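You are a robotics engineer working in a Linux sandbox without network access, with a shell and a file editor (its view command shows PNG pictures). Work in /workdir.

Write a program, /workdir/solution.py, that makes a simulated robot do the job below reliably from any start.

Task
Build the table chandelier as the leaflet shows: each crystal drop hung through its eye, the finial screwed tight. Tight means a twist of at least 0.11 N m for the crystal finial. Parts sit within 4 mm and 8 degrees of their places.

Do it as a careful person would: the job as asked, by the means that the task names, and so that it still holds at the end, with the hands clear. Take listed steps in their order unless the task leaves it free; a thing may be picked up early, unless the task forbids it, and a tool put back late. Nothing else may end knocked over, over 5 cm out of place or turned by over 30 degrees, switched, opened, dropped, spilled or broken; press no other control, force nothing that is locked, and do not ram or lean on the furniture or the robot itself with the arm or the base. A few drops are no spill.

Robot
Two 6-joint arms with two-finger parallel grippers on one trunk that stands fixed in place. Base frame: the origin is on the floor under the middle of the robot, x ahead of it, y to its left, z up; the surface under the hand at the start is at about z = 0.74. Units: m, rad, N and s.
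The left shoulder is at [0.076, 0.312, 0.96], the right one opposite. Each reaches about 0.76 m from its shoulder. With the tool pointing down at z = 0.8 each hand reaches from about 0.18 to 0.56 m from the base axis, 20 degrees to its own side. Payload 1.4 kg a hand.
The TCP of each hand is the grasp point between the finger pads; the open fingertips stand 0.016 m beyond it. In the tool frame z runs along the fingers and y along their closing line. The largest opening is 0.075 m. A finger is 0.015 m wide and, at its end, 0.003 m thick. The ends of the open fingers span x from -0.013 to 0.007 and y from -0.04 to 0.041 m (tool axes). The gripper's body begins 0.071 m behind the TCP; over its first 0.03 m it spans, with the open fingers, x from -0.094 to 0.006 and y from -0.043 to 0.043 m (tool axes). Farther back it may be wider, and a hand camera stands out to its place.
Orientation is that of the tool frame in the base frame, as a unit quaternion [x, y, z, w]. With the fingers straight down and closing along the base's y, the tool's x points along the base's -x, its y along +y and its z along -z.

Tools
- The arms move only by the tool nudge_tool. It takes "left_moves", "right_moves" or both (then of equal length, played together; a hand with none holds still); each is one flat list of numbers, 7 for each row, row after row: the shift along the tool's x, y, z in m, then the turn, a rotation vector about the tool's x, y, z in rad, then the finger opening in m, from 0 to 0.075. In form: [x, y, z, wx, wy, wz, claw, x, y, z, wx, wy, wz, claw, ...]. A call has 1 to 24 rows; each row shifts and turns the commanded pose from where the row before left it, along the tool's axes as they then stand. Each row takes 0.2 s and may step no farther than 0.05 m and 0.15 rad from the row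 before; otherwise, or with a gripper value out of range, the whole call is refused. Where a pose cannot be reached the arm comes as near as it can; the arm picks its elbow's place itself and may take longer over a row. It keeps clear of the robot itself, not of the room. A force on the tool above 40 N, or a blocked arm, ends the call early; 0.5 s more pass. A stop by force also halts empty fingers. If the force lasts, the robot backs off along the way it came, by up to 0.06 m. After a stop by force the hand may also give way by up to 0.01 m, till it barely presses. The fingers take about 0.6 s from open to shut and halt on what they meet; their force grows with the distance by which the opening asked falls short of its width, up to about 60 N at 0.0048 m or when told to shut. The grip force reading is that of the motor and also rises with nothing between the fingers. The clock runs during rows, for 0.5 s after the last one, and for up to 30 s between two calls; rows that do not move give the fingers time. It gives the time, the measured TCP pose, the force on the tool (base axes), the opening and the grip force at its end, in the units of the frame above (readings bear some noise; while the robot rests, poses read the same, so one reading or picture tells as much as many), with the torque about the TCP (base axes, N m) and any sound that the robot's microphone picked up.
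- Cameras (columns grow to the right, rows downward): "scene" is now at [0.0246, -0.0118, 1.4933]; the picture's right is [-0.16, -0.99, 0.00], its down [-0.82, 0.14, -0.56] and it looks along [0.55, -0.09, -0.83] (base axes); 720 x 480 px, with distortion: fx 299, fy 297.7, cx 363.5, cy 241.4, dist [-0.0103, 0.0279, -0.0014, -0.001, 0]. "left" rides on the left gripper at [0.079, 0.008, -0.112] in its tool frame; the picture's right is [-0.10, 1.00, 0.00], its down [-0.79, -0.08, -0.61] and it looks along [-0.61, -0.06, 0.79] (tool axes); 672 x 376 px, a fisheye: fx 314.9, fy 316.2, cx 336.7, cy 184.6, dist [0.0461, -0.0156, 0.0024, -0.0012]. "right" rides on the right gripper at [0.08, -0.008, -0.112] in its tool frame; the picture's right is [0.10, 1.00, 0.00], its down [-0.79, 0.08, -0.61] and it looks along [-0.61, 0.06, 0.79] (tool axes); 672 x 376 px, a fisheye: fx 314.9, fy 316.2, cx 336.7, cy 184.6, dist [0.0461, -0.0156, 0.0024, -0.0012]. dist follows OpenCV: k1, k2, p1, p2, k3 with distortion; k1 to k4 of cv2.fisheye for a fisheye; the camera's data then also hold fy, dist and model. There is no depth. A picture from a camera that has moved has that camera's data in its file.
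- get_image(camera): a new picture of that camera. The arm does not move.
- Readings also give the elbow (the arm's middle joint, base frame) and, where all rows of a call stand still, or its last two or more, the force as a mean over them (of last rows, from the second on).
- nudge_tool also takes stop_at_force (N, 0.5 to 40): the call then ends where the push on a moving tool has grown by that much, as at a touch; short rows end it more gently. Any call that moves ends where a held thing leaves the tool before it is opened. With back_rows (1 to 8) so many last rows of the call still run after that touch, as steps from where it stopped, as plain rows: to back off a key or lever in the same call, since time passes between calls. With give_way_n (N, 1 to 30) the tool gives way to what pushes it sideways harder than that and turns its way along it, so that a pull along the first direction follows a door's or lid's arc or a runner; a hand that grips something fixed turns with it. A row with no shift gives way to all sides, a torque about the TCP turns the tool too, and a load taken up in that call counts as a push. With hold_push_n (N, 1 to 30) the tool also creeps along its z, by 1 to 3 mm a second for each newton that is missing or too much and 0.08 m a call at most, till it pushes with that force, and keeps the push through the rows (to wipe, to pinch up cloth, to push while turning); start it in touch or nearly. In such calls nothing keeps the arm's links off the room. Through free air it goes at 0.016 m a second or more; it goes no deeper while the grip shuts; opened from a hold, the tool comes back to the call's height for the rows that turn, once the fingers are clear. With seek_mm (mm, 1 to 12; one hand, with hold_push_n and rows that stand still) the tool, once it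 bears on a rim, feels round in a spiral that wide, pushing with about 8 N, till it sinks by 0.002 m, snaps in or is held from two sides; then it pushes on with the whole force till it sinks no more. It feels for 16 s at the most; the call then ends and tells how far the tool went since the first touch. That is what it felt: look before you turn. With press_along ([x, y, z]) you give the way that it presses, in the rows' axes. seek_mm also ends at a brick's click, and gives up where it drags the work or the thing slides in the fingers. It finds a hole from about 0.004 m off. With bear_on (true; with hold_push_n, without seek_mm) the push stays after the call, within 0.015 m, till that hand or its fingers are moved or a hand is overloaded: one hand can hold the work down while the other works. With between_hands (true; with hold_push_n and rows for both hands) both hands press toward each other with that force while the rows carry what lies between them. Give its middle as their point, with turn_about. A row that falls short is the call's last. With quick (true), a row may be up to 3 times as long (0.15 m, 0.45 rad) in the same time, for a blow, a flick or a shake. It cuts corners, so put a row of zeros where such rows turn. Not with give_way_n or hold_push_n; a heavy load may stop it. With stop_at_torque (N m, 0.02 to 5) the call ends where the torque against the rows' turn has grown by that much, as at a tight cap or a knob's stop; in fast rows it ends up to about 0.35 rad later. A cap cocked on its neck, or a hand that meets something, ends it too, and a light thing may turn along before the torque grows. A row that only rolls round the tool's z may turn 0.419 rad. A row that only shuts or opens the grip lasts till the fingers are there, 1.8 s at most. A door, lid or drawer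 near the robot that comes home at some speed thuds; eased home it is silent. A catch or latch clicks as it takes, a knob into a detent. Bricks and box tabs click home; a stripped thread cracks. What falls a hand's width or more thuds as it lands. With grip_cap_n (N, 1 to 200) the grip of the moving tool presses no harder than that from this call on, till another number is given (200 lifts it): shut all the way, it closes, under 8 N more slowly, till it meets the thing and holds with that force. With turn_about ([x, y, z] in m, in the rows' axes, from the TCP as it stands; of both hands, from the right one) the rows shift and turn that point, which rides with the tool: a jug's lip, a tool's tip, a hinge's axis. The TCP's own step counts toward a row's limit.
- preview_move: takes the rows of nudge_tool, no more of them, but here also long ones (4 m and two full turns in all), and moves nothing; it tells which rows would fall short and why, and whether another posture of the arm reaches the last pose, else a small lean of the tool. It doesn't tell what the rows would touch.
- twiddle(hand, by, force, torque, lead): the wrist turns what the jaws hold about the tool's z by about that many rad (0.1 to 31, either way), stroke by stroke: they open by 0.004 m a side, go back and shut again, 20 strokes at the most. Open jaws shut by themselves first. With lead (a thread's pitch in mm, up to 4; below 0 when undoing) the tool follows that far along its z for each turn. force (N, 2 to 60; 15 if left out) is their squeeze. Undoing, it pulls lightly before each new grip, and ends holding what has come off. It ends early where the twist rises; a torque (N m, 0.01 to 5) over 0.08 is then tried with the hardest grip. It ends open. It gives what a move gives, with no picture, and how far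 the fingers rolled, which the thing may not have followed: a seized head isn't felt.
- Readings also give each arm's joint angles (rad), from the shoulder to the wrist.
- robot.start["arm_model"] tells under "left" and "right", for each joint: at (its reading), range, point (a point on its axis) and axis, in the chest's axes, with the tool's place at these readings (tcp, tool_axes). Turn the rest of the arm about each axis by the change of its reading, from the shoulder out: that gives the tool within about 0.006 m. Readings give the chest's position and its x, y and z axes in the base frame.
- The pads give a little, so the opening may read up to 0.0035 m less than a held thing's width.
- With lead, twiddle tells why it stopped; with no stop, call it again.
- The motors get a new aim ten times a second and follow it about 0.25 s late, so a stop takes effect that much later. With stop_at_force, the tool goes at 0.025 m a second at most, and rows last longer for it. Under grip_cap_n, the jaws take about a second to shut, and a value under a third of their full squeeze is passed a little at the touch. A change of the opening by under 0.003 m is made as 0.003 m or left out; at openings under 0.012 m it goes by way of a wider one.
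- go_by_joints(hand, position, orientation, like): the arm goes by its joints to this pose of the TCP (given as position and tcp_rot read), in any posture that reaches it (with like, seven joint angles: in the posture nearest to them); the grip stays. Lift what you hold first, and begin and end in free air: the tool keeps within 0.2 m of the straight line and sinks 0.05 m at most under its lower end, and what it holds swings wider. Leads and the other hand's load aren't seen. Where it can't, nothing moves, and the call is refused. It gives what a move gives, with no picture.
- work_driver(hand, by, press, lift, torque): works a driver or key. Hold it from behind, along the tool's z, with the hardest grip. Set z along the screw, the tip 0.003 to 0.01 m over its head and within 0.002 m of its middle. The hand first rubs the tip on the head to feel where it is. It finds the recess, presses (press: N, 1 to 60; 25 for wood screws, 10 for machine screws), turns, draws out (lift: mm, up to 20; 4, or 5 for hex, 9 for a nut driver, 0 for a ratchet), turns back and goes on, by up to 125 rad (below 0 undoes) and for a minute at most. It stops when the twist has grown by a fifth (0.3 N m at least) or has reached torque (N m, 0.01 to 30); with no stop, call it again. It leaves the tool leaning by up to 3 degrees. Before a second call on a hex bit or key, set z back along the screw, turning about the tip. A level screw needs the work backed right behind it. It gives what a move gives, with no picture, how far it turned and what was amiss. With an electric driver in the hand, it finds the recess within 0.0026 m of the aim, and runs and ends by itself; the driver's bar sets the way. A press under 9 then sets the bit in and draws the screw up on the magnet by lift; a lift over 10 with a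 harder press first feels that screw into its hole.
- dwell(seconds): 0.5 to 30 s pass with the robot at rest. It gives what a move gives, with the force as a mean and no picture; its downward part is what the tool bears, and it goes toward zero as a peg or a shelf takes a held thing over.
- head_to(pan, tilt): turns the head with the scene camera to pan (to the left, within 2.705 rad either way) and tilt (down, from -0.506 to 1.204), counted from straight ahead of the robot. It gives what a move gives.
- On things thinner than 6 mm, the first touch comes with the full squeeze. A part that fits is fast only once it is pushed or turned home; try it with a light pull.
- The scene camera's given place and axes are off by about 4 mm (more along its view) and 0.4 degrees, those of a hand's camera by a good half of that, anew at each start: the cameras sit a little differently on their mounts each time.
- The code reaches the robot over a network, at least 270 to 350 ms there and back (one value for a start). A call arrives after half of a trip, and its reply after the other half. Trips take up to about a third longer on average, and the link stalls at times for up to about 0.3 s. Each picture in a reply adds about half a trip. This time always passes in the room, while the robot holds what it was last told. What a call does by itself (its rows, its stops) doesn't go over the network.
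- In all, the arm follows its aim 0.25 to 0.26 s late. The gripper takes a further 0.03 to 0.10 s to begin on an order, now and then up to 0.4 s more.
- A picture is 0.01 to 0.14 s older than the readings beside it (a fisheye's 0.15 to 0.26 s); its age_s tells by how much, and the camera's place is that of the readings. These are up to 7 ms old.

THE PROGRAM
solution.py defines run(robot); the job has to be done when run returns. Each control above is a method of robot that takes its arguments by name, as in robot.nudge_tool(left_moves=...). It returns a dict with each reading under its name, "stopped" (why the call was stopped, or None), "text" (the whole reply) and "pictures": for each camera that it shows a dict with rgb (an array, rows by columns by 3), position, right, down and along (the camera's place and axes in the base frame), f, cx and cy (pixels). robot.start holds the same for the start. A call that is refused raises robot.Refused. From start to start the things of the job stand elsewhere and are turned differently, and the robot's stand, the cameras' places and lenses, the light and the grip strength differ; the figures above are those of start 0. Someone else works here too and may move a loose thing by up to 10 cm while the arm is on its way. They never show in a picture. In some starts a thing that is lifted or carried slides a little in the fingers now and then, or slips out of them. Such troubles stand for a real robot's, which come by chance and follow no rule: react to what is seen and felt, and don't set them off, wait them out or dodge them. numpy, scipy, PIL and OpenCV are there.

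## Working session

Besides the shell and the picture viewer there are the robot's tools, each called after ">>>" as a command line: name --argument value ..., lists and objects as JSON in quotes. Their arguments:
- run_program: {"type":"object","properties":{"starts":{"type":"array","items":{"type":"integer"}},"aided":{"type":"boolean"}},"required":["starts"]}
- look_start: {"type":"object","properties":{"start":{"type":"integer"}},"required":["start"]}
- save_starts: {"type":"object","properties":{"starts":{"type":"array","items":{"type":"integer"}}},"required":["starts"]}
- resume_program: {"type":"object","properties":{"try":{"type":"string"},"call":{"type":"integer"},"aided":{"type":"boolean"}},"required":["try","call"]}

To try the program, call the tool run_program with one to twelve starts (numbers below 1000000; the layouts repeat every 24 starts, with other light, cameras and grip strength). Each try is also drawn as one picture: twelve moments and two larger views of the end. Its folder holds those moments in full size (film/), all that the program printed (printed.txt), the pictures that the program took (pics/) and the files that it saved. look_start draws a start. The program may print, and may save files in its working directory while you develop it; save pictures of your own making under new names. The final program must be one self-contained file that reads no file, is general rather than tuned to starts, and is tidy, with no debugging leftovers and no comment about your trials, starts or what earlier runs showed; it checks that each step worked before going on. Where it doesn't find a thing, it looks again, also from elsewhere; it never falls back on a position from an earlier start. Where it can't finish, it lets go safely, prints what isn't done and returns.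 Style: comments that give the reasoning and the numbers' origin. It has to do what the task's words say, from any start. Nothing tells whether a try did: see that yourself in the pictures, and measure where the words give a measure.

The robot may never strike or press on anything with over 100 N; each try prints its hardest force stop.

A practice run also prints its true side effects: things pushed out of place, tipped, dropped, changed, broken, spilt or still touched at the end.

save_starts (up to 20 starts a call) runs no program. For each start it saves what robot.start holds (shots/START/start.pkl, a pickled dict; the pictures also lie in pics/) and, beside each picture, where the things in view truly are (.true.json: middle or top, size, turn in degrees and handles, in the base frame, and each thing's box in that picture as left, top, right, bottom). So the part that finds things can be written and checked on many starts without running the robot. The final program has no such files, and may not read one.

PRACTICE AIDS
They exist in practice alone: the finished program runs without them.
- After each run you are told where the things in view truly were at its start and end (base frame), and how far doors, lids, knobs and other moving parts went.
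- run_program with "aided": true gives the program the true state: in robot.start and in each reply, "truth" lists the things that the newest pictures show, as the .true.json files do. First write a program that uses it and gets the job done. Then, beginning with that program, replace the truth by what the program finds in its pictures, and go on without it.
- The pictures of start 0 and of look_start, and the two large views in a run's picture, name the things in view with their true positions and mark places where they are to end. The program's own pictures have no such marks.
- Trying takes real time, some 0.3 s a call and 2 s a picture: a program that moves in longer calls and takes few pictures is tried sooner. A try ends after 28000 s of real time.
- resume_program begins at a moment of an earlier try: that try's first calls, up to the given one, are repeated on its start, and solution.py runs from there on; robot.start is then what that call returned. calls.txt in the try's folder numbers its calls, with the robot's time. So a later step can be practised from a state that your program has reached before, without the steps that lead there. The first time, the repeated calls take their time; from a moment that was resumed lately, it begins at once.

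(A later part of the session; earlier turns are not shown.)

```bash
                                         (20, 30, 10, 40, 50, 60), short=1.5 * MM))

    def crown(self, hand, finial):
        """Set the finial on the thread's end, which enters it by 3 mm, and screw it down."""
        if finial.seat is None:
            if finial.lies and not hand.load:
                self.stand_up(hand, finial)
            start = FINIAL_HOME + THREAD_TRAVEL
            self.install(hand, finial, Fitting(self.foot, [pose(start * Z)], -SLEEVE_END * Z, [STEM_TOP + SLEEVE_END - start, 0],
                                               [self.small_star, self.foot], (15, 20, 10, 25, 30, 35, 40, 50)))
        self.screw(hand, finial)

    def screw(self, hand, finial):
        """Stroke by stroke the hand swings round the stem's axis, which works at any pitch of the tool. It
        turns clockwise in steps of 20 degrees, pressing lightly, and feels the twist after each."""
        def height():
            return (finial.place - self.foot.place)[2] - FINIAL_HOME

        def at(yaw, above):
            return standing(carry(self.foot.pose, (FINIAL_HOME + above) * Z), yaw) @ grip

        def swing(start, end, above, speed):
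            yaws = np.linspace(start, end, int(abs(end - start) / (5 * DEG)) + 2)
            hand.run(np.array([hand.solve(at(yaw, above))[0] for yaw in yaws]), speed, learn=False)

        def twist():
            z = hand.tool[:3, 2]
            return np.dot(hand.reply[hand.name + "_torque"], z) / z[2]

        ahead, options = hand.bearing(self.foot.place), []
        for pitch in range(10, 51, 5):
            grip = FINIAL_HOLD.grip(pitch * DEG)
            yaws = [yaw for yaw in ahead + np.arange(80, -81, -20) * DEG
                    if self.ease(hand, [at(yaw, 0), at(yaw, THREAD_TRAVEL)], finial) > 0.25]
            if len(yaws) > 1 and self.ease(hand, [at(ahead, 40 * MM)], finial) > 0.1:
                options.append((len(yaws) - pitch / 4, grip, yaws))
        if not options:
            raise Trouble(f"the {hand.name} hand has no room to turn the finial")
        _, grip, yaws = max(options, key=lambda option: option[0])
        hand.set_claw(FINIAL_HOLD.opening)
        self.visit(hand, lambda: at(ahead, 40 * MM), [finial, self.small_star])
        hand.safe_height = at(ahead, 40 * MM)[2, 3]
        hand.settle(at(ahead, 40 * MM), 2.5 * MM)
        hand.slide(at(ahead, height()))
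        yaw, turned = ahead, 0
        while not self.tight:
            if turned > 2 * np.pi * (THREAD_TRAVEL / THREAD_PITCH + 3):
                raise Trouble("the finial does not get tight")
            swing(yaw, yaws[0], height(), 0.15)
            self.expect(hand, finial, self.small_star)
            hand.settle(at(yaws[0], height()), 1 * MM)
            self.grasp(hand, finial)
            yaw, firm = yaws[0], 0
            while firm < 3 and yaw > yaws[-1] + 1e-6:
                # A high reading has to last through two more short steps.
                step = 4 * DEG if firm else min(20 * DEG, yaw - yaws[-1])
                swing(yaw, yaw - step, height() - 3 * MM, 0.08)
                yaw, firm = yaw - step, (firm + 1) * (twist() > TIGHT)
            self.tight, turned = firm == 3, turned + yaws[0] - yaw
            sunk = np.clip(THREAD_PITCH * (yaws[0] - yaw) / (2 * np.pi), 0, max(height(), 0))
            finial.guess = shifted(finial.guess, -sunk * Z)
            finial.shake(spread((0.1, 0.1, 0.4), 0))
            hand.rest()
            hand.set_claw(FINIAL_HOLD.opening)
        swing(yaw, ahead, height(), 0.15)
        hand.slide(at(ahead, 40 * MM))
        hand.safe_height = 0.0
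        self.shake(self.foot, on_table(1, 10))
        self.examine(hand, finial, self.small_star)
        if height() > 2.5 * MM:
            self.tight = False
            raise Trouble("the finial is stiff but not down")

    def withdraw(self, hand):
        """After a trouble: stop pressing, learn whether the load is still there, and rise out of harm's way."""
        hand.anchor()
        load = hand.load
        if load and not load.thing.hold.fits(hand.opening):
            self.relocate(load.thing, standing(np.r_[hand.held[:2, 3], TABLE], yaw_of(hand.held)), on_table(30, 10))
            load.thing.lost, hand.load = True, None
        elif load and load.thing is self.foot:
            self.release_foot(hand)
        hand.drive.bear(hand.load.weight if hand.load else 0)
        if not hand.load and hand.claw == 0:
            hand.set_claw(min(hand.opening + 14 * MM, hand.OPEN))
        rise = hand.safe_height - hand.tool[2, 3]
        if rise > 0:
            path = hand.line(hand.tool, shifted(hand.tool, rise * Z))
            hand.run(np.linspace(hand.true_q, self.raised(hand, hand.true_q, rise), 10) if path is None else path, 0.03, learn=False)
        hand.safe_height = 0.0

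    def prepare(self, hand):
        """Before each attempt at a step: find whatever is lost, and see to the foot."""
        if any(thing.lost for thing in self.things):
            scene = self.survey()
            for thing in self.things:
                if thing.lost:
                    self.find(self.left if thing.hold is BEAD_HOLD else self.right, thing, scene)
        if not self.foot_ready:
            self.tend_foot()
        self.engage(hand)

    def persist(self, step, hand, thing, *more):
        """Try a step until it has worked."""
        trouble = missed = None
        for _ in range(self.ATTEMPTS):
            try:
                if trouble:
                    self.withdraw(self.left)
                    self.withdraw(self.right)
                self.prepare(hand)
                return step(hand, thing, *more)
            except (Trouble, self.robot.Refused) as new:
                trouble = new
                print(f"Trouble with the {thing.name}: {trouble}")
            if isinstance(trouble, Lost):
                # First it is taken that what the thing rests on was moved, then that it has come off.
                if trouble.thing is missed:
                    missed.base = missed.seat = None
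                missed = trouble.thing
                missed.root.lost = True
        raise Trouble(f"the {thing.name} could not be put in place")

    def build(self):
        left, right = self.left, self.right
        left.anchor()
        right.anchor()
        self.persist(self.stack, right, self.large_star, COLLAR_TOP, 0)
        for colour in ("pink", "clear"):
            for drop in self.drops[colour]:
                self.persist(self.hang, left, drop, colour, self.large_star)
        self.persist(self.stack, right, self.spacer, SPACER_BOTTOM, -SPACER_HEIGHT / 2)
        self.persist(self.stack, right, self.small_star, SMALL_STAR_BOTTOM, 0)
        for drop in self.drops["purple"]:
            self.persist(self.hang, left, drop, "purple", self.small_star)
        self.persist(self.crown, right, self.finial)

    def leave(self, hand):
        """Put down what the hand still holds, and take the hand clear of the table."""
        self.withdraw(hand)
        if hand.load:
            thing, R = hand.load.thing, hand.held[:3, :3]
            self.set_down(hand, [resting(thing, R, place) for place in self.free_places(hand, 0.03)])
        self.park(hand)


def run(robot):
    job = Job(robot)
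    try:
        job.build()
    except (Trouble, robot.Refused) as trouble:
        print(f"Gave up: {trouble}")
    for hand in (job.left, job.right):
        try:
            job.leave(hand)
        except (Trouble, robot.Refused) as trouble:
            print(f"The {hand.name} hand could not leave: {trouble}")
    undone = [f"the {thing.name} is not in place" for thing in job.things
              if thing.hold and thing is not job.foot and thing.seat is None] + ["the finial is not tight"] * (not job.tight)
    print("Not done: " + "; ".join(undone) if undone else "The chandelier is built.")
E
cat > /tmp/e.py <<'E'
exec(open('dev/sub.py').read())
sub('src/75_handler.py','''min(carry(part.at, part.points) @ R[2] for part in thing.parts for part in [part]).min() * Z''','''min((carry(part.at, part.points) @ R[2]).min() for part in thing.parts) * Z''')
sub('src/50_hand.py','''class Lost(Trouble):''','''class NoWay(Trouble):
    """A move was not made, as it is out of reach or would hit something."""


class Lost(Trouble):''','''raise Trouble(f"a pose is out''','''raise NoWay(f"a pose is out''')
sub('src/60_workshop.py','raise Trouble(f"the {hand.name} hand finds no place','raise NoWay(f"the {hand.name} hand finds no place','raise Trouble(f"the {hand.name} hand finds no free','raise NoWay(f"the {hand.name} hand finds no free',
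'''        self.table_edge = None
''','''        self.table_edge = None
        self.foot_ready = False     # its pose is known exactly, and it stands where the work is to be done
''')
sub('src/80_job.py','self.foot_ready = self.tight = False','self.tight = False')
sub('dev/debug.py','''wrap_(Job,'plan',lambda s,r,b,hand,thing,*a,**k:note('plan',thing.name,(np.array(heading_of(thing.pose@r[0]))/DEG).round()))''',
'''wrap_(Job,'plan',lambda s,r,b,hand,thing,*a,**k:note('plan',thing.name,r is not None and (np.array(heading_of(thing.pose@r))/DEG).round(),'cpu %.0f'%time.process_time()))
def _step(s,r,b,step,hand,thing,*a):
    tr(thing.name.split()[0] if thing.hold is not BEAD_HOLD else 'star'); checkpoint(s,'%d'%ROB.n); note('DONE',thing.name)
wrap_(Job,'persist',_step)
wrap_(Job,'withdraw',None,lambda s,hand:note('WITHDRAW',hand.name,hand.load and hand.load.thing.name,hand.opening))
wrap_(Job,'survey',lambda s,r,b:note('SURVEY',s.table_edge,[(t.name,(t.place*1e3).round().tolist(),round(yaw_of(t.pose)/DEG)) for t in s.placed() if 'drop' not in t.name]))
wrap_(Job,'measure_stem',lambda s,r,b,h:(note('STEM %.1f'%(yaw_of(s.foot.pose)/DEG)),tr('foot')))
wrap_(Job,'study',lambda s,r,b,h,t,p:(note('STUDY',t.name,p*1e3,r,t.place*1e3,'tilt %.0f dir %.0f'%(tilt_of(t.pose)/DEG,np.arctan2(t.pose[1,2],t.pose[0,2])/DEG),'share %.2f'%LAST[0]),tr(t.name.split()[0])))
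LAST=[0]; _bm=Seeker.best_match
def _best_match(pictures,parts,place):
    r=_bm(pictures,parts,place); LAST[0]=r[0]
    pickle.dump(([{k:(v.astype(np.uint8) if k=='rgb' else v) for k,v in p.__dict__.items() if k not in('fields','measures')} for p in pictures],parts,place,r),open('study_%d.pkl'%ROB.n,'wb')); return r
Seeker.best_match=staticmethod(_best_match)
real_run=run''',
'''    T=s.stand@s.linkage.forward(path[-1])[0]; d=change_between(T,s.tool)
''','''    T=s.stand@s.linkage.forward(path[-1])[0]; d=change_between(T,s.tool); zt=s.tool[:3,2]
''',
''','w %.2f'%s.drive.values[12])''',''','w %.2f'%s.drive.values[12],'tw %.2f'%(np.dot(s.reply[s.name+'_torque'],zt)/zt[2]))''',
'''        print('END',end,''','''        print(*[l[:110] for l in open('out.txt') if l.startswith(('Trouble','Gave','Not done','The '))][:12],sep='',end='')
        print('END',end,''')
E
python /tmp/e.py; cat > dev/x0.py <<'E'
def experiment(robot): real_run(robot)
E
sed -i 's/\[0-8\]\*/[0-9]*/' dev/lib.py; dev/build.sh x0.py; wc -l src/*
```

```text
   167 src/10_geometry.py
   174 src/20_shapes.py
   276 src/30_vision.py
   201 src/40_belief.py
   295 src/50_hand.py
   231 src/60_workshop.py
   215 src/70_seeker.py
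   216 src/75_handler.py
   262 src/80_job.py
  2037 total
```

```bash
cd /workdir && wc -l src/*.py && cat dev/build.sh && cat src/00* 2>/dev/null | head -80 && ls src dev
```

```text
   167 src/10_geometry.py
   174 src/20_shapes.py
   276 src/30_vision.py
   201 src/40_belief.py
   295 src/50_hand.py
   231 src/60_workshop.py
   215 src/70_seeker.py
   216 src/75_handler.py
   262 src/80_job.py
  2037 total
#!/bin/bash
# build.sh [experiment.py] : dev build with logging; no argument: the clean program
cd /workdir
if [ -z "$1" ]; then cat src/*.py > solution.py; else cat src/*.py dev/debug.py dev/$1 > solution.py; fi
python -m pyflakes solution.py 2>/dev/null | head; python -m py_compile solution.py
dev:
base.py
build.sh
c1.py
c2.py
c3.py
cal_008_start14_right.pkl
cal_008_start6_right.pkl
cal_008_start9_right.pkl
cams_008_start14.pkl
cams_008_start6.pkl
cams_008_start9.pkl
crop.py
d1.py
debug.py
dims.py
e1.py
e2.py
e3.py
e4.py
exlib.py
f1.py
f2.py
f3.py
finials.pkl
fit.py
g1.py
j1.py
j10.py
j11.py
j2.py
j3.py
j4.py
j5.py
j6.py
j7.py
j8.py
j9.py
k1.py
k10.py
k11.py
k12.py
k13.py
k14.py
k15.py
k2.py
k3.py
k4.py
k5.py
k6.py
k7.py
k8.py
k9.py
lg.sh
lib.py
meas.pkl
mont.py
p1.py
p2.py
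sub.py
t1.py
tile.py
v.py
x0.py
x1.py
x2.py
x3.py
x4.py
x5.py
x6.py
x7.py
x8.py

src:
10_geometry.py
20_shapes.py
30_vision.py
40_belief.py
50_hand.py
60_workshop.py
70_seeker.py
75_handler.py
80_job.py
```

```bash
cd /workdir && cat src/10_geometry.py src/20_shapes.py
```

```text
from itertools import product

import cv2
import numpy as np
from scipy.spatial import ConvexHull
from scipy.spatial.transform import Rotation

MM = 0.001
DEG = np.pi / 180
X, Y, Z = np.eye(3)


# ---------------------------------------------------------------------------
# Geometry. A pose is a 4 x 4 matrix; a small change of pose is six numbers,
# the shift and then the turn about the pose's own origin, in the base's axes.
# ---------------------------------------------------------------------------

def norm(v):
    return np.linalg.norm(v, axis=-1)


def unit(v):
    v = np.asarray(v, float)
    return v / np.maximum(norm(v), 1e-12)[..., None]


def turn(vector):
    return cv2.Rodrigues(np.array(vector, float))[0]


def turn_of(R):
    return Rotation.from_matrix(R).as_rotvec()


def turn_between(a, b):
    """The shortest turn that takes the direction a to the direction b."""
    axis = np.cross(a, b)
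    return turn(unit(axis) * np.arctan2(norm(axis), np.dot(a, b)))


def pose(place=(0, 0, 0), R=np.eye(3)):
    T = np.eye(4)
    T[:3, :3], T[:3, 3] = R, place
    return T


def standing(place, yaw=0.0):
    return pose(place, turn(yaw * Z))


def spin(yaw):
    return pose(R=turn(yaw * Z))


def inverse(T):
    return pose(-T[:3, :3].T @ T[:3, 3], T[:3, :3].T)


def carry(T, points):
    return np.asarray(points) @ T[:3, :3].T + T[:3, 3]


def shifted(T, by):
    return pose(T[:3, 3] + by, T[:3, :3])


def changed(T, change):
    return pose(T[:3, 3] + change[:3], turn(change[3:]) @ T[:3, :3])


def change_between(start, end):
    return np.r_[end[:3, 3] - start[:3, 3], turn_of(end[:3, :3] @ start[:3, :3].T)]


def yaw_of(T):
    return np.arctan2(T[1, 0] - T[0, 1], T[0, 0] + T[1, 1])


def tilt_of(T):
    return np.arccos(np.clip(T[2, 2], -1, 1))


def wrap(angle, period=2 * np.pi):
    return (angle + period / 2) % period - period / 2


def radial(angles):
    angles = np.asarray(angles, float)
    return np.stack([np.cos(angles), np.sin(angles), 0 * angles], -1)


FINGERS_DOWN = np.diag([-1.0, 1.0, -1.0])


def attitude(yaw, pitch):
    """Tool axes with the camera looking toward `yaw` and the fingers leaning
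    forward from straight down by `pitch`; the closing line stays level."""
    return turn(yaw * Z) @ turn(-pitch * Y) @ FINGERS_DOWN


def heading_of(T):
    """The yaw and pitch of a tool pose, as `attitude` takes them."""
    yaw = np.arctan2(-T[0, 1], T[1, 1])
    return yaw, np.arctan2(T[:3, 2] @ radial(yaw), -T[2, 2])


class Linkage:
    """One arm's kinematics in closed form: a turn about the vertical, three
    parallel pitch joints, and a yaw and a roll joint that meet in the wrist.
    A link is a complex number, height + i * reach, at zero joint readings."""

    JOINTS = [0, 1, 3, 4, 5, 6]     # the third of the seven readings is no joint

    def __init__(self, model, chest):
        self.mirrored = model["axis"][0][2] < 0
        at = self.angles(model["at"])
        points = np.array(model["point"])[self.JOINTS] + chest
        roll_axis = unit(model["axis"][6])
        wrist = points[5] + roll_axis * ((points[4] - points[5]) @ roll_axis)
        self.limits = np.sort([self.angles(end) for end in np.transpose(model["range"])], axis=0).T
        self.base = np.r_[points[0, :2], points[1, 2]]
        spans = np.diff([self.base, *points[1:4], wrist], axis=0)
        pitches = np.r_[0, np.cumsum(at[1:4])]
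        self.links = (spans[:, 2] + 1j * (spans @ radial(at[0]))) * np.exp(-1j * pitches)
        self.tcp = np.array(model["tool_axes"]) @ (model["tcp"] + chest - wrist)

    def angles(self, readings):
        """The left arm counts three of its joints the other way round."""
        q = np.array(readings, float)[self.JOINTS]
        return np.array([-q[0], *q[1:4], np.pi - q[4], -q[5]]) if self.mirrored else q

    def forward(self, q):
        """The tool's pose, and a point on and the direction of each joint's axis."""
        ends = np.cumsum(self.links * np.exp(1j * np.r_[0, np.cumsum(q[1:4])]))
        ends = self.base + np.outer(ends.imag, radial(q[0])) + np.outer(ends.real, Z)
        pitched = turn(q[0] * Z) @ turn((q[1:4].sum() - np.pi) * Y)
        R = pitched @ turn((np.pi / 2 - q[4]) * X) @ turn(-q[5] * Z) @ FINGERS_DOWN
        axes = np.array([Z, *[pitched[:, 1]] * 3, -pitched[:, 0], R[:, 2]])
        return pose(ends[3] + R @ self.tcp, R), np.vstack([self.base, ends, ends[3]]), axes

    def solve(self, T):
        """Joint angles for a tool pose (elbow up), and how much room they leave,
        in rad, to the joints' limits and to a stretched arm; below 0 if none."""
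        wrist = T[:3, 3] - T[:3, :3] @ self.tcp - self.base
        swing = np.arctan2(wrist[1], wrist[0])
        R = turn(-swing * Z) @ T[:3, :3] @ FINGERS_DOWN
        pitch = np.pi + np.arctan2(R[0, 2], R[2, 2])
        offset, upper, fore, last = self.links
        span = wrist[2] + 1j * np.hypot(*wrist[:2]) - offset - last * np.exp(1j * pitch)
        cosine = (abs(span) ** 2 - abs(upper) ** 2 - abs(fore) ** 2) / (2 * abs(upper * fore))
        bend = np.arccos(np.clip(cosine, -1, 1))
        elbow = bend - np.angle(fore / upper)
        shoulder = np.angle(span / (upper + fore * np.exp(1j * elbow)))
        q = np.array([swing, shoulder, elbow, pitch - shoulder - elbow,
                      np.pi / 2 + np.arcsin(np.clip(R[1, 2], -1, 1)), -np.arctan2(R[1, 0], R[1, 1])])
        stretch = bend - 0.3 - max(cosine - 1, 0)
        return q, min(stretch, (q - self.limits[:, 0]).min(), (self.limits[:, 1] - q).min())

    def weight_torques(self, q):
        """The arm's weight about each joint in N m, from masses usual for an arm
        of this size. Only its course matters: its effect is calibrated."""
        T, points, axes = self.forward(q)
        places = np.array([points[1:3].mean(0), points[2:4].mean(0), points[4], carry(T, [-0.04, 0, -0.08])])
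        weights = 9.81 * np.array([1.3, 1.0, 0.75, 0.6])
        carried = np.arange(6)[:, None] <= [1, 2, 3, 5]
        levers = np.einsum("jk,jmk->jm", np.cross(axes, Z), places - points[:, None])
        return (levers * carried) @ weights


# ---------------------------------------------------------------------------
# The things, each made of convex parts. The sizes are those of the kit and the
# gripper, measured in pictures; lists of sizes are in millimetres.
# ---------------------------------------------------------------------------

TABLE = 0.74
MAT_TOP = TABLE + 10 * MM

COLLAR_TOP = 92.5 * MM      # of the foot: the large star rests here
STEM_SIDE = 9.7 * MM
STEM_SHOULDER = 172 * MM    # where the square stem begins to taper to its thread
THREAD_START, STEM_TOP, THREAD_RADIUS = 178 * MM, 188.2 * MM, 3.4 * MM
HUB_HEIGHT, HUB_RADIUS = 18 * MM, 12.7 * MM
EYE_TOP, EYE_RADIUS, EYE_HOLE = 3.7 * MM, 10.3 * MM, 5.5 * MM
SPACER_HEIGHT, SPACER_RADIUS = 50 * MM, 14.5 * MM
BEAD_RADIUS = 8.7 * MM
BEAD_RISE = 11 * MM         # a drop's bead has its middle this high above what it hangs in
DROP_REACH = {"pink": 62.5 * MM, "clear": 78.5 * MM, "purple": 46 * MM}     # bead's middle to tip
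FINIAL_RADIUS = 15.2 * MM
SLEEVE_RADIUS, SLEEVE_END = 9.2 * MM, 24.7 * MM       # the end as counted from the ball's middle
RACK_ROWS = {"purple": -75 * MM, "pink": 0.0, "clear": 75 * MM}
RACK_HOLES = np.array([-66, -22, 22, 66]) * MM
PEGS = {"large star": (0.055, 0.02, 0.01), "small star": (-0.075, 0.038, 0.01),     # in the mat's frame
        "spacer": (-0.035, -0.07, 0.01), "finial": (-0.1, -0.07, 0.01)}
LEAFLET_LEAN = 32 * DEG
RACK_TIPS = 20 * MM         # the drops' tips hang this high above the table


class Part:
    """A convex piece. `stuff` tells how its outline shows in a picture, `form`
    which simple solid stands in for it when clearances are reckoned, and
    `trust` how exactly its size is known (0: it only hides other parts)."""

    def __init__(self, stuff, form, points, at=np.eye(4), trust=1.0, hole=0.0):
        self.stuff, self.form, self.at, self.trust, self.hole = stuff, form, at, trust, hole
        self.points = np.array(points, float)
        low, high = self.points.min(0), self.points.max(0)
        self.middle, self.half = (low + high) / 2, (high - low) / 2

    def moved(self, T):
        return Part(self.stuff, self.form, self.points, T @ self.at, self.trust, self.hole)

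    def distance(self, points):
        """From points, given in the thing's frame, to this part."""
        local = np.abs(carry(inverse(self.at), points) - self.middle)
        if self.form == "ball":
            return norm(local) - self.half[2]
        if self.form == "round":
            beyond = np.c_[norm(local[:, :2]), local[:, 2]] - self.half[1:]
        else:
            beyond = local - self.half
        return norm(np.maximum(beyond, 0)) + np.minimum(beyond.max(1), 0)


def lathe(stuff, profile, place=(0, 0, 0), sides=32, form="round", **more):
    """A round part from its (radius, height) pairs in metres."""
    ring = radial(np.arange(sides) * 2 * np.pi / sides)
    return Part(stuff, form, np.vstack([r * ring + z * Z for r, z in profile]), pose(place), **more)


def ball(stuff, radius, place=(0, 0, 0), **more):
    profile = [(radius * np.sin(a), radius * np.cos(a)) for a in np.linspace(0, np.pi, 17)]
    return lathe(stuff, profile, place, form="ball", **more)


def block(stuff, xs, ys, zs, at=np.eye(4), **more):
    return Part(stuff, "box", [(x, y, z) for x in xs for y in ys for z in zs], at, **more)


def mm(*values):
    return np.array(values, float) * MM


def foot_parts(with_stem=True):
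    """The square stem counts only while its yaw is known and the spacer's glass doesn't distort it."""
    side = np.array([-STEM_SIDE, STEM_SIDE]) / 2
    parts = [lathe("gold", mm((59.7, 0), (59.7, 5), (57, 8)), sides=64, trust=0.5),
             lathe("white", mm((56, 8), (56, 11)), trust=0),
             lathe("gold", mm((51, 9), (26, 15), (11.2, 23.5)), trust=0),
             lathe("gold", mm((11.2, 23.5), (7.5, 37.3))),
             lathe("gold", mm((7.5, 37.3), (13.2, 52.8), (7.6, 67.8))),
             lathe("gold", mm((7.6, 67.8), (7.5, 81.6))),
             lathe("gold", [mm(7.5, 81.6), mm(13.5, 88.6), (13.7 * MM, COLLAR_TOP)]),
             lathe("gold", [(STEM_SIDE / 2, STEM_SHOULDER), (THREAD_RADIUS, THREAD_START)], trust=0),
             lathe("gold", [(THREAD_RADIUS, THREAD_START), (THREAD_RADIUS, STEM_TOP)])]
    joints = np.linspace(COLLAR_TOP, STEM_SHOULDER, 5)      # in lengths, so that they sort by depth
    return parts + [block("gold", side, side, zs, trust=float(with_stem)) for zs in zip(joints, joints[1:])]


def star_parts(eyes):
    parts = [lathe("gold", [(HUB_RADIUS, 0), (HUB_RADIUS, HUB_HEIGHT)])]
    for eye in eyes:
        parts.append(lathe("gold", [(EYE_RADIUS, 0), (EYE_RADIUS, EYE_TOP)], eye, hole=EYE_HOLE))
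        parts.append(block("gold", (HUB_RADIUS, norm(eye) - EYE_RADIUS), mm(-2.5, 2.5), mm(0, 7),
                           spin(np.arctan2(eye[1], eye[0])), trust=0))
    return parts


def drop_parts(colour, alone=False):
    """A drop about the middle of its bead. While it hangs in something, only the bead shows well."""
    reach = DROP_REACH[colour]
    return [ball({"clear": "white"}.get(colour, colour), BEAD_RADIUS, trust=1 - 0.5 * alone),
            lathe("gold", [(8.8 * MM, -BEAD_RISE), (8.8 * MM, 2.5 * MM - BEAD_RISE)], trust=float(alone)),
            lathe("gold", [(4.5 * MM, -BEAD_RISE), (4.5 * MM, -18 * MM)], trust=float(alone)),
            lathe("glass", [(5 * MM, -18 * MM), (5 * MM, 12 * MM - reach), (0, -reach)], trust=0.5 * alone)]


def rack_place(colour, hole):
    return np.array([RACK_ROWS[colour], RACK_HOLES[hole], RACK_TIPS + DROP_REACH[colour]])


def rack_parts():
    parts = [block("wood", mm(-100, 100), mm(-100, 100), mm(0, 10), trust=0.3)]
    for colour, x in RACK_ROWS.items():
        top, xs = rack_place(colour, 0)[2] - BEAD_RISE, x + mm(-11, 11)
        parts.append(block("wood", xs, mm(-100, 100), (top - 6 * MM, top), trust=0.3))
        parts += [block("wood", xs, ys, (10 * MM, top - 6 * MM), trust=0.3) for ys in mm((-100, -92), (92, 100))]
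    return parts


def mat_parts():
    return [block("dark", mm(-130, 130), mm(-100, 100), (0, MAT_TOP - TABLE)),
            *(lathe("wood", mm((4, 0), (4, 9)), peg, sides=8, trust=0) for peg in PEGS.values())]


def leaflet_parts():
    """An A3 sheet that leans back from its lower edge."""
    return [block("white", mm(0, 2), mm(-210, 210), mm(0, 297), pose(R=turn(LEAFLET_LEAN * Y)))]


def spacer_parts():
    """About its middle."""
    half = [(10 * MM, SPACER_HEIGHT / 2), (SPACER_RADIUS, 13 * MM)]
    return [lathe("glass", half + [(r, -z) for r, z in half])]


def finial_parts():
    """About the middle of its ball."""
    return [ball("glass", FINIAL_RADIUS),
            lathe("steel", [(SLEEVE_RADIUS, -SLEEVE_END), (SLEEVE_RADIUS, -12 * MM)])]


# A finger is a wedge, straight on the camera's side (x = 7) and slanted on the far
# side. Each row: z, the far edge's x, and how far the inner and the outer face lie
# beyond the opening.
FINGER = mm((15.1, -5.5, 0.14, 2.6), (-11.5, -27.7, 0.8, 7.3), (-48.7, -63.2, 3.75, 22.8), (-71, -94, 4, 24))


def gripper_parts(opening, side):
    """In the tool's frame; the left gripper (side 1) is the right one mirrored."""
    parts = [block("dark", mm(-94, 8), mm(-46, 46), mm(-92, -71), trust=0),
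             block("dark", mm(-78, -10), mm(-34, 34), mm(-200, -92), trust=0),
             block("dark", mm(-25, 10), side * (opening / 2 + mm(24, -35)), mm(-78, -64), trust=0)]
    for sign in (-1, 1):
        for k in range(3):
            corners = [(x, sign * (opening / 2 + y), z) for z, far, *ys in FINGER[k:k + 2] for x in (far, 7 * MM) for y in ys]
            parts.append(Part("dark", "box", corners, trust=float(k < 2)))
    return parts


CAMERA_PARTS = [block("dark", mm(64, 106), mm(-22, 22), mm(-142, -99), trust=0),
                block("dark", mm(-10, 70), mm(-12, 12), mm(-136, -112), trust=0)]
FINGER_RACKS = block("dark", mm(-94, 8), mm(-30, 30), mm(-78, -64), trust=0)      # all the room that they slide in

# The robot's own plate, shoulders and mast, as far out as it keeps its hands from them.
BODY_PARTS = [block("dark", (-0.3, 0.155), (-0.45, 0.45), (0.6, 0.89)), lathe("dark", [(0.08, 0.6), (0.08, 1.5)]),
              *(lathe("dark", [(0.085, 0.6), (0.085, 1.0)], (0.06, y, 0)) for y in (-0.3, 0.3))]

QUARTERS = radial(np.arange(4) * np.pi / 2)
EYES = {"pink": 54 * MM * QUARTERS @ turn(45 * DEG * Z).T,      # in their star's frame, whose
        "clear": 76 * MM * QUARTERS,                            # axes are those of its square hole
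        "purple": 38 * MM * QUARTERS}
```

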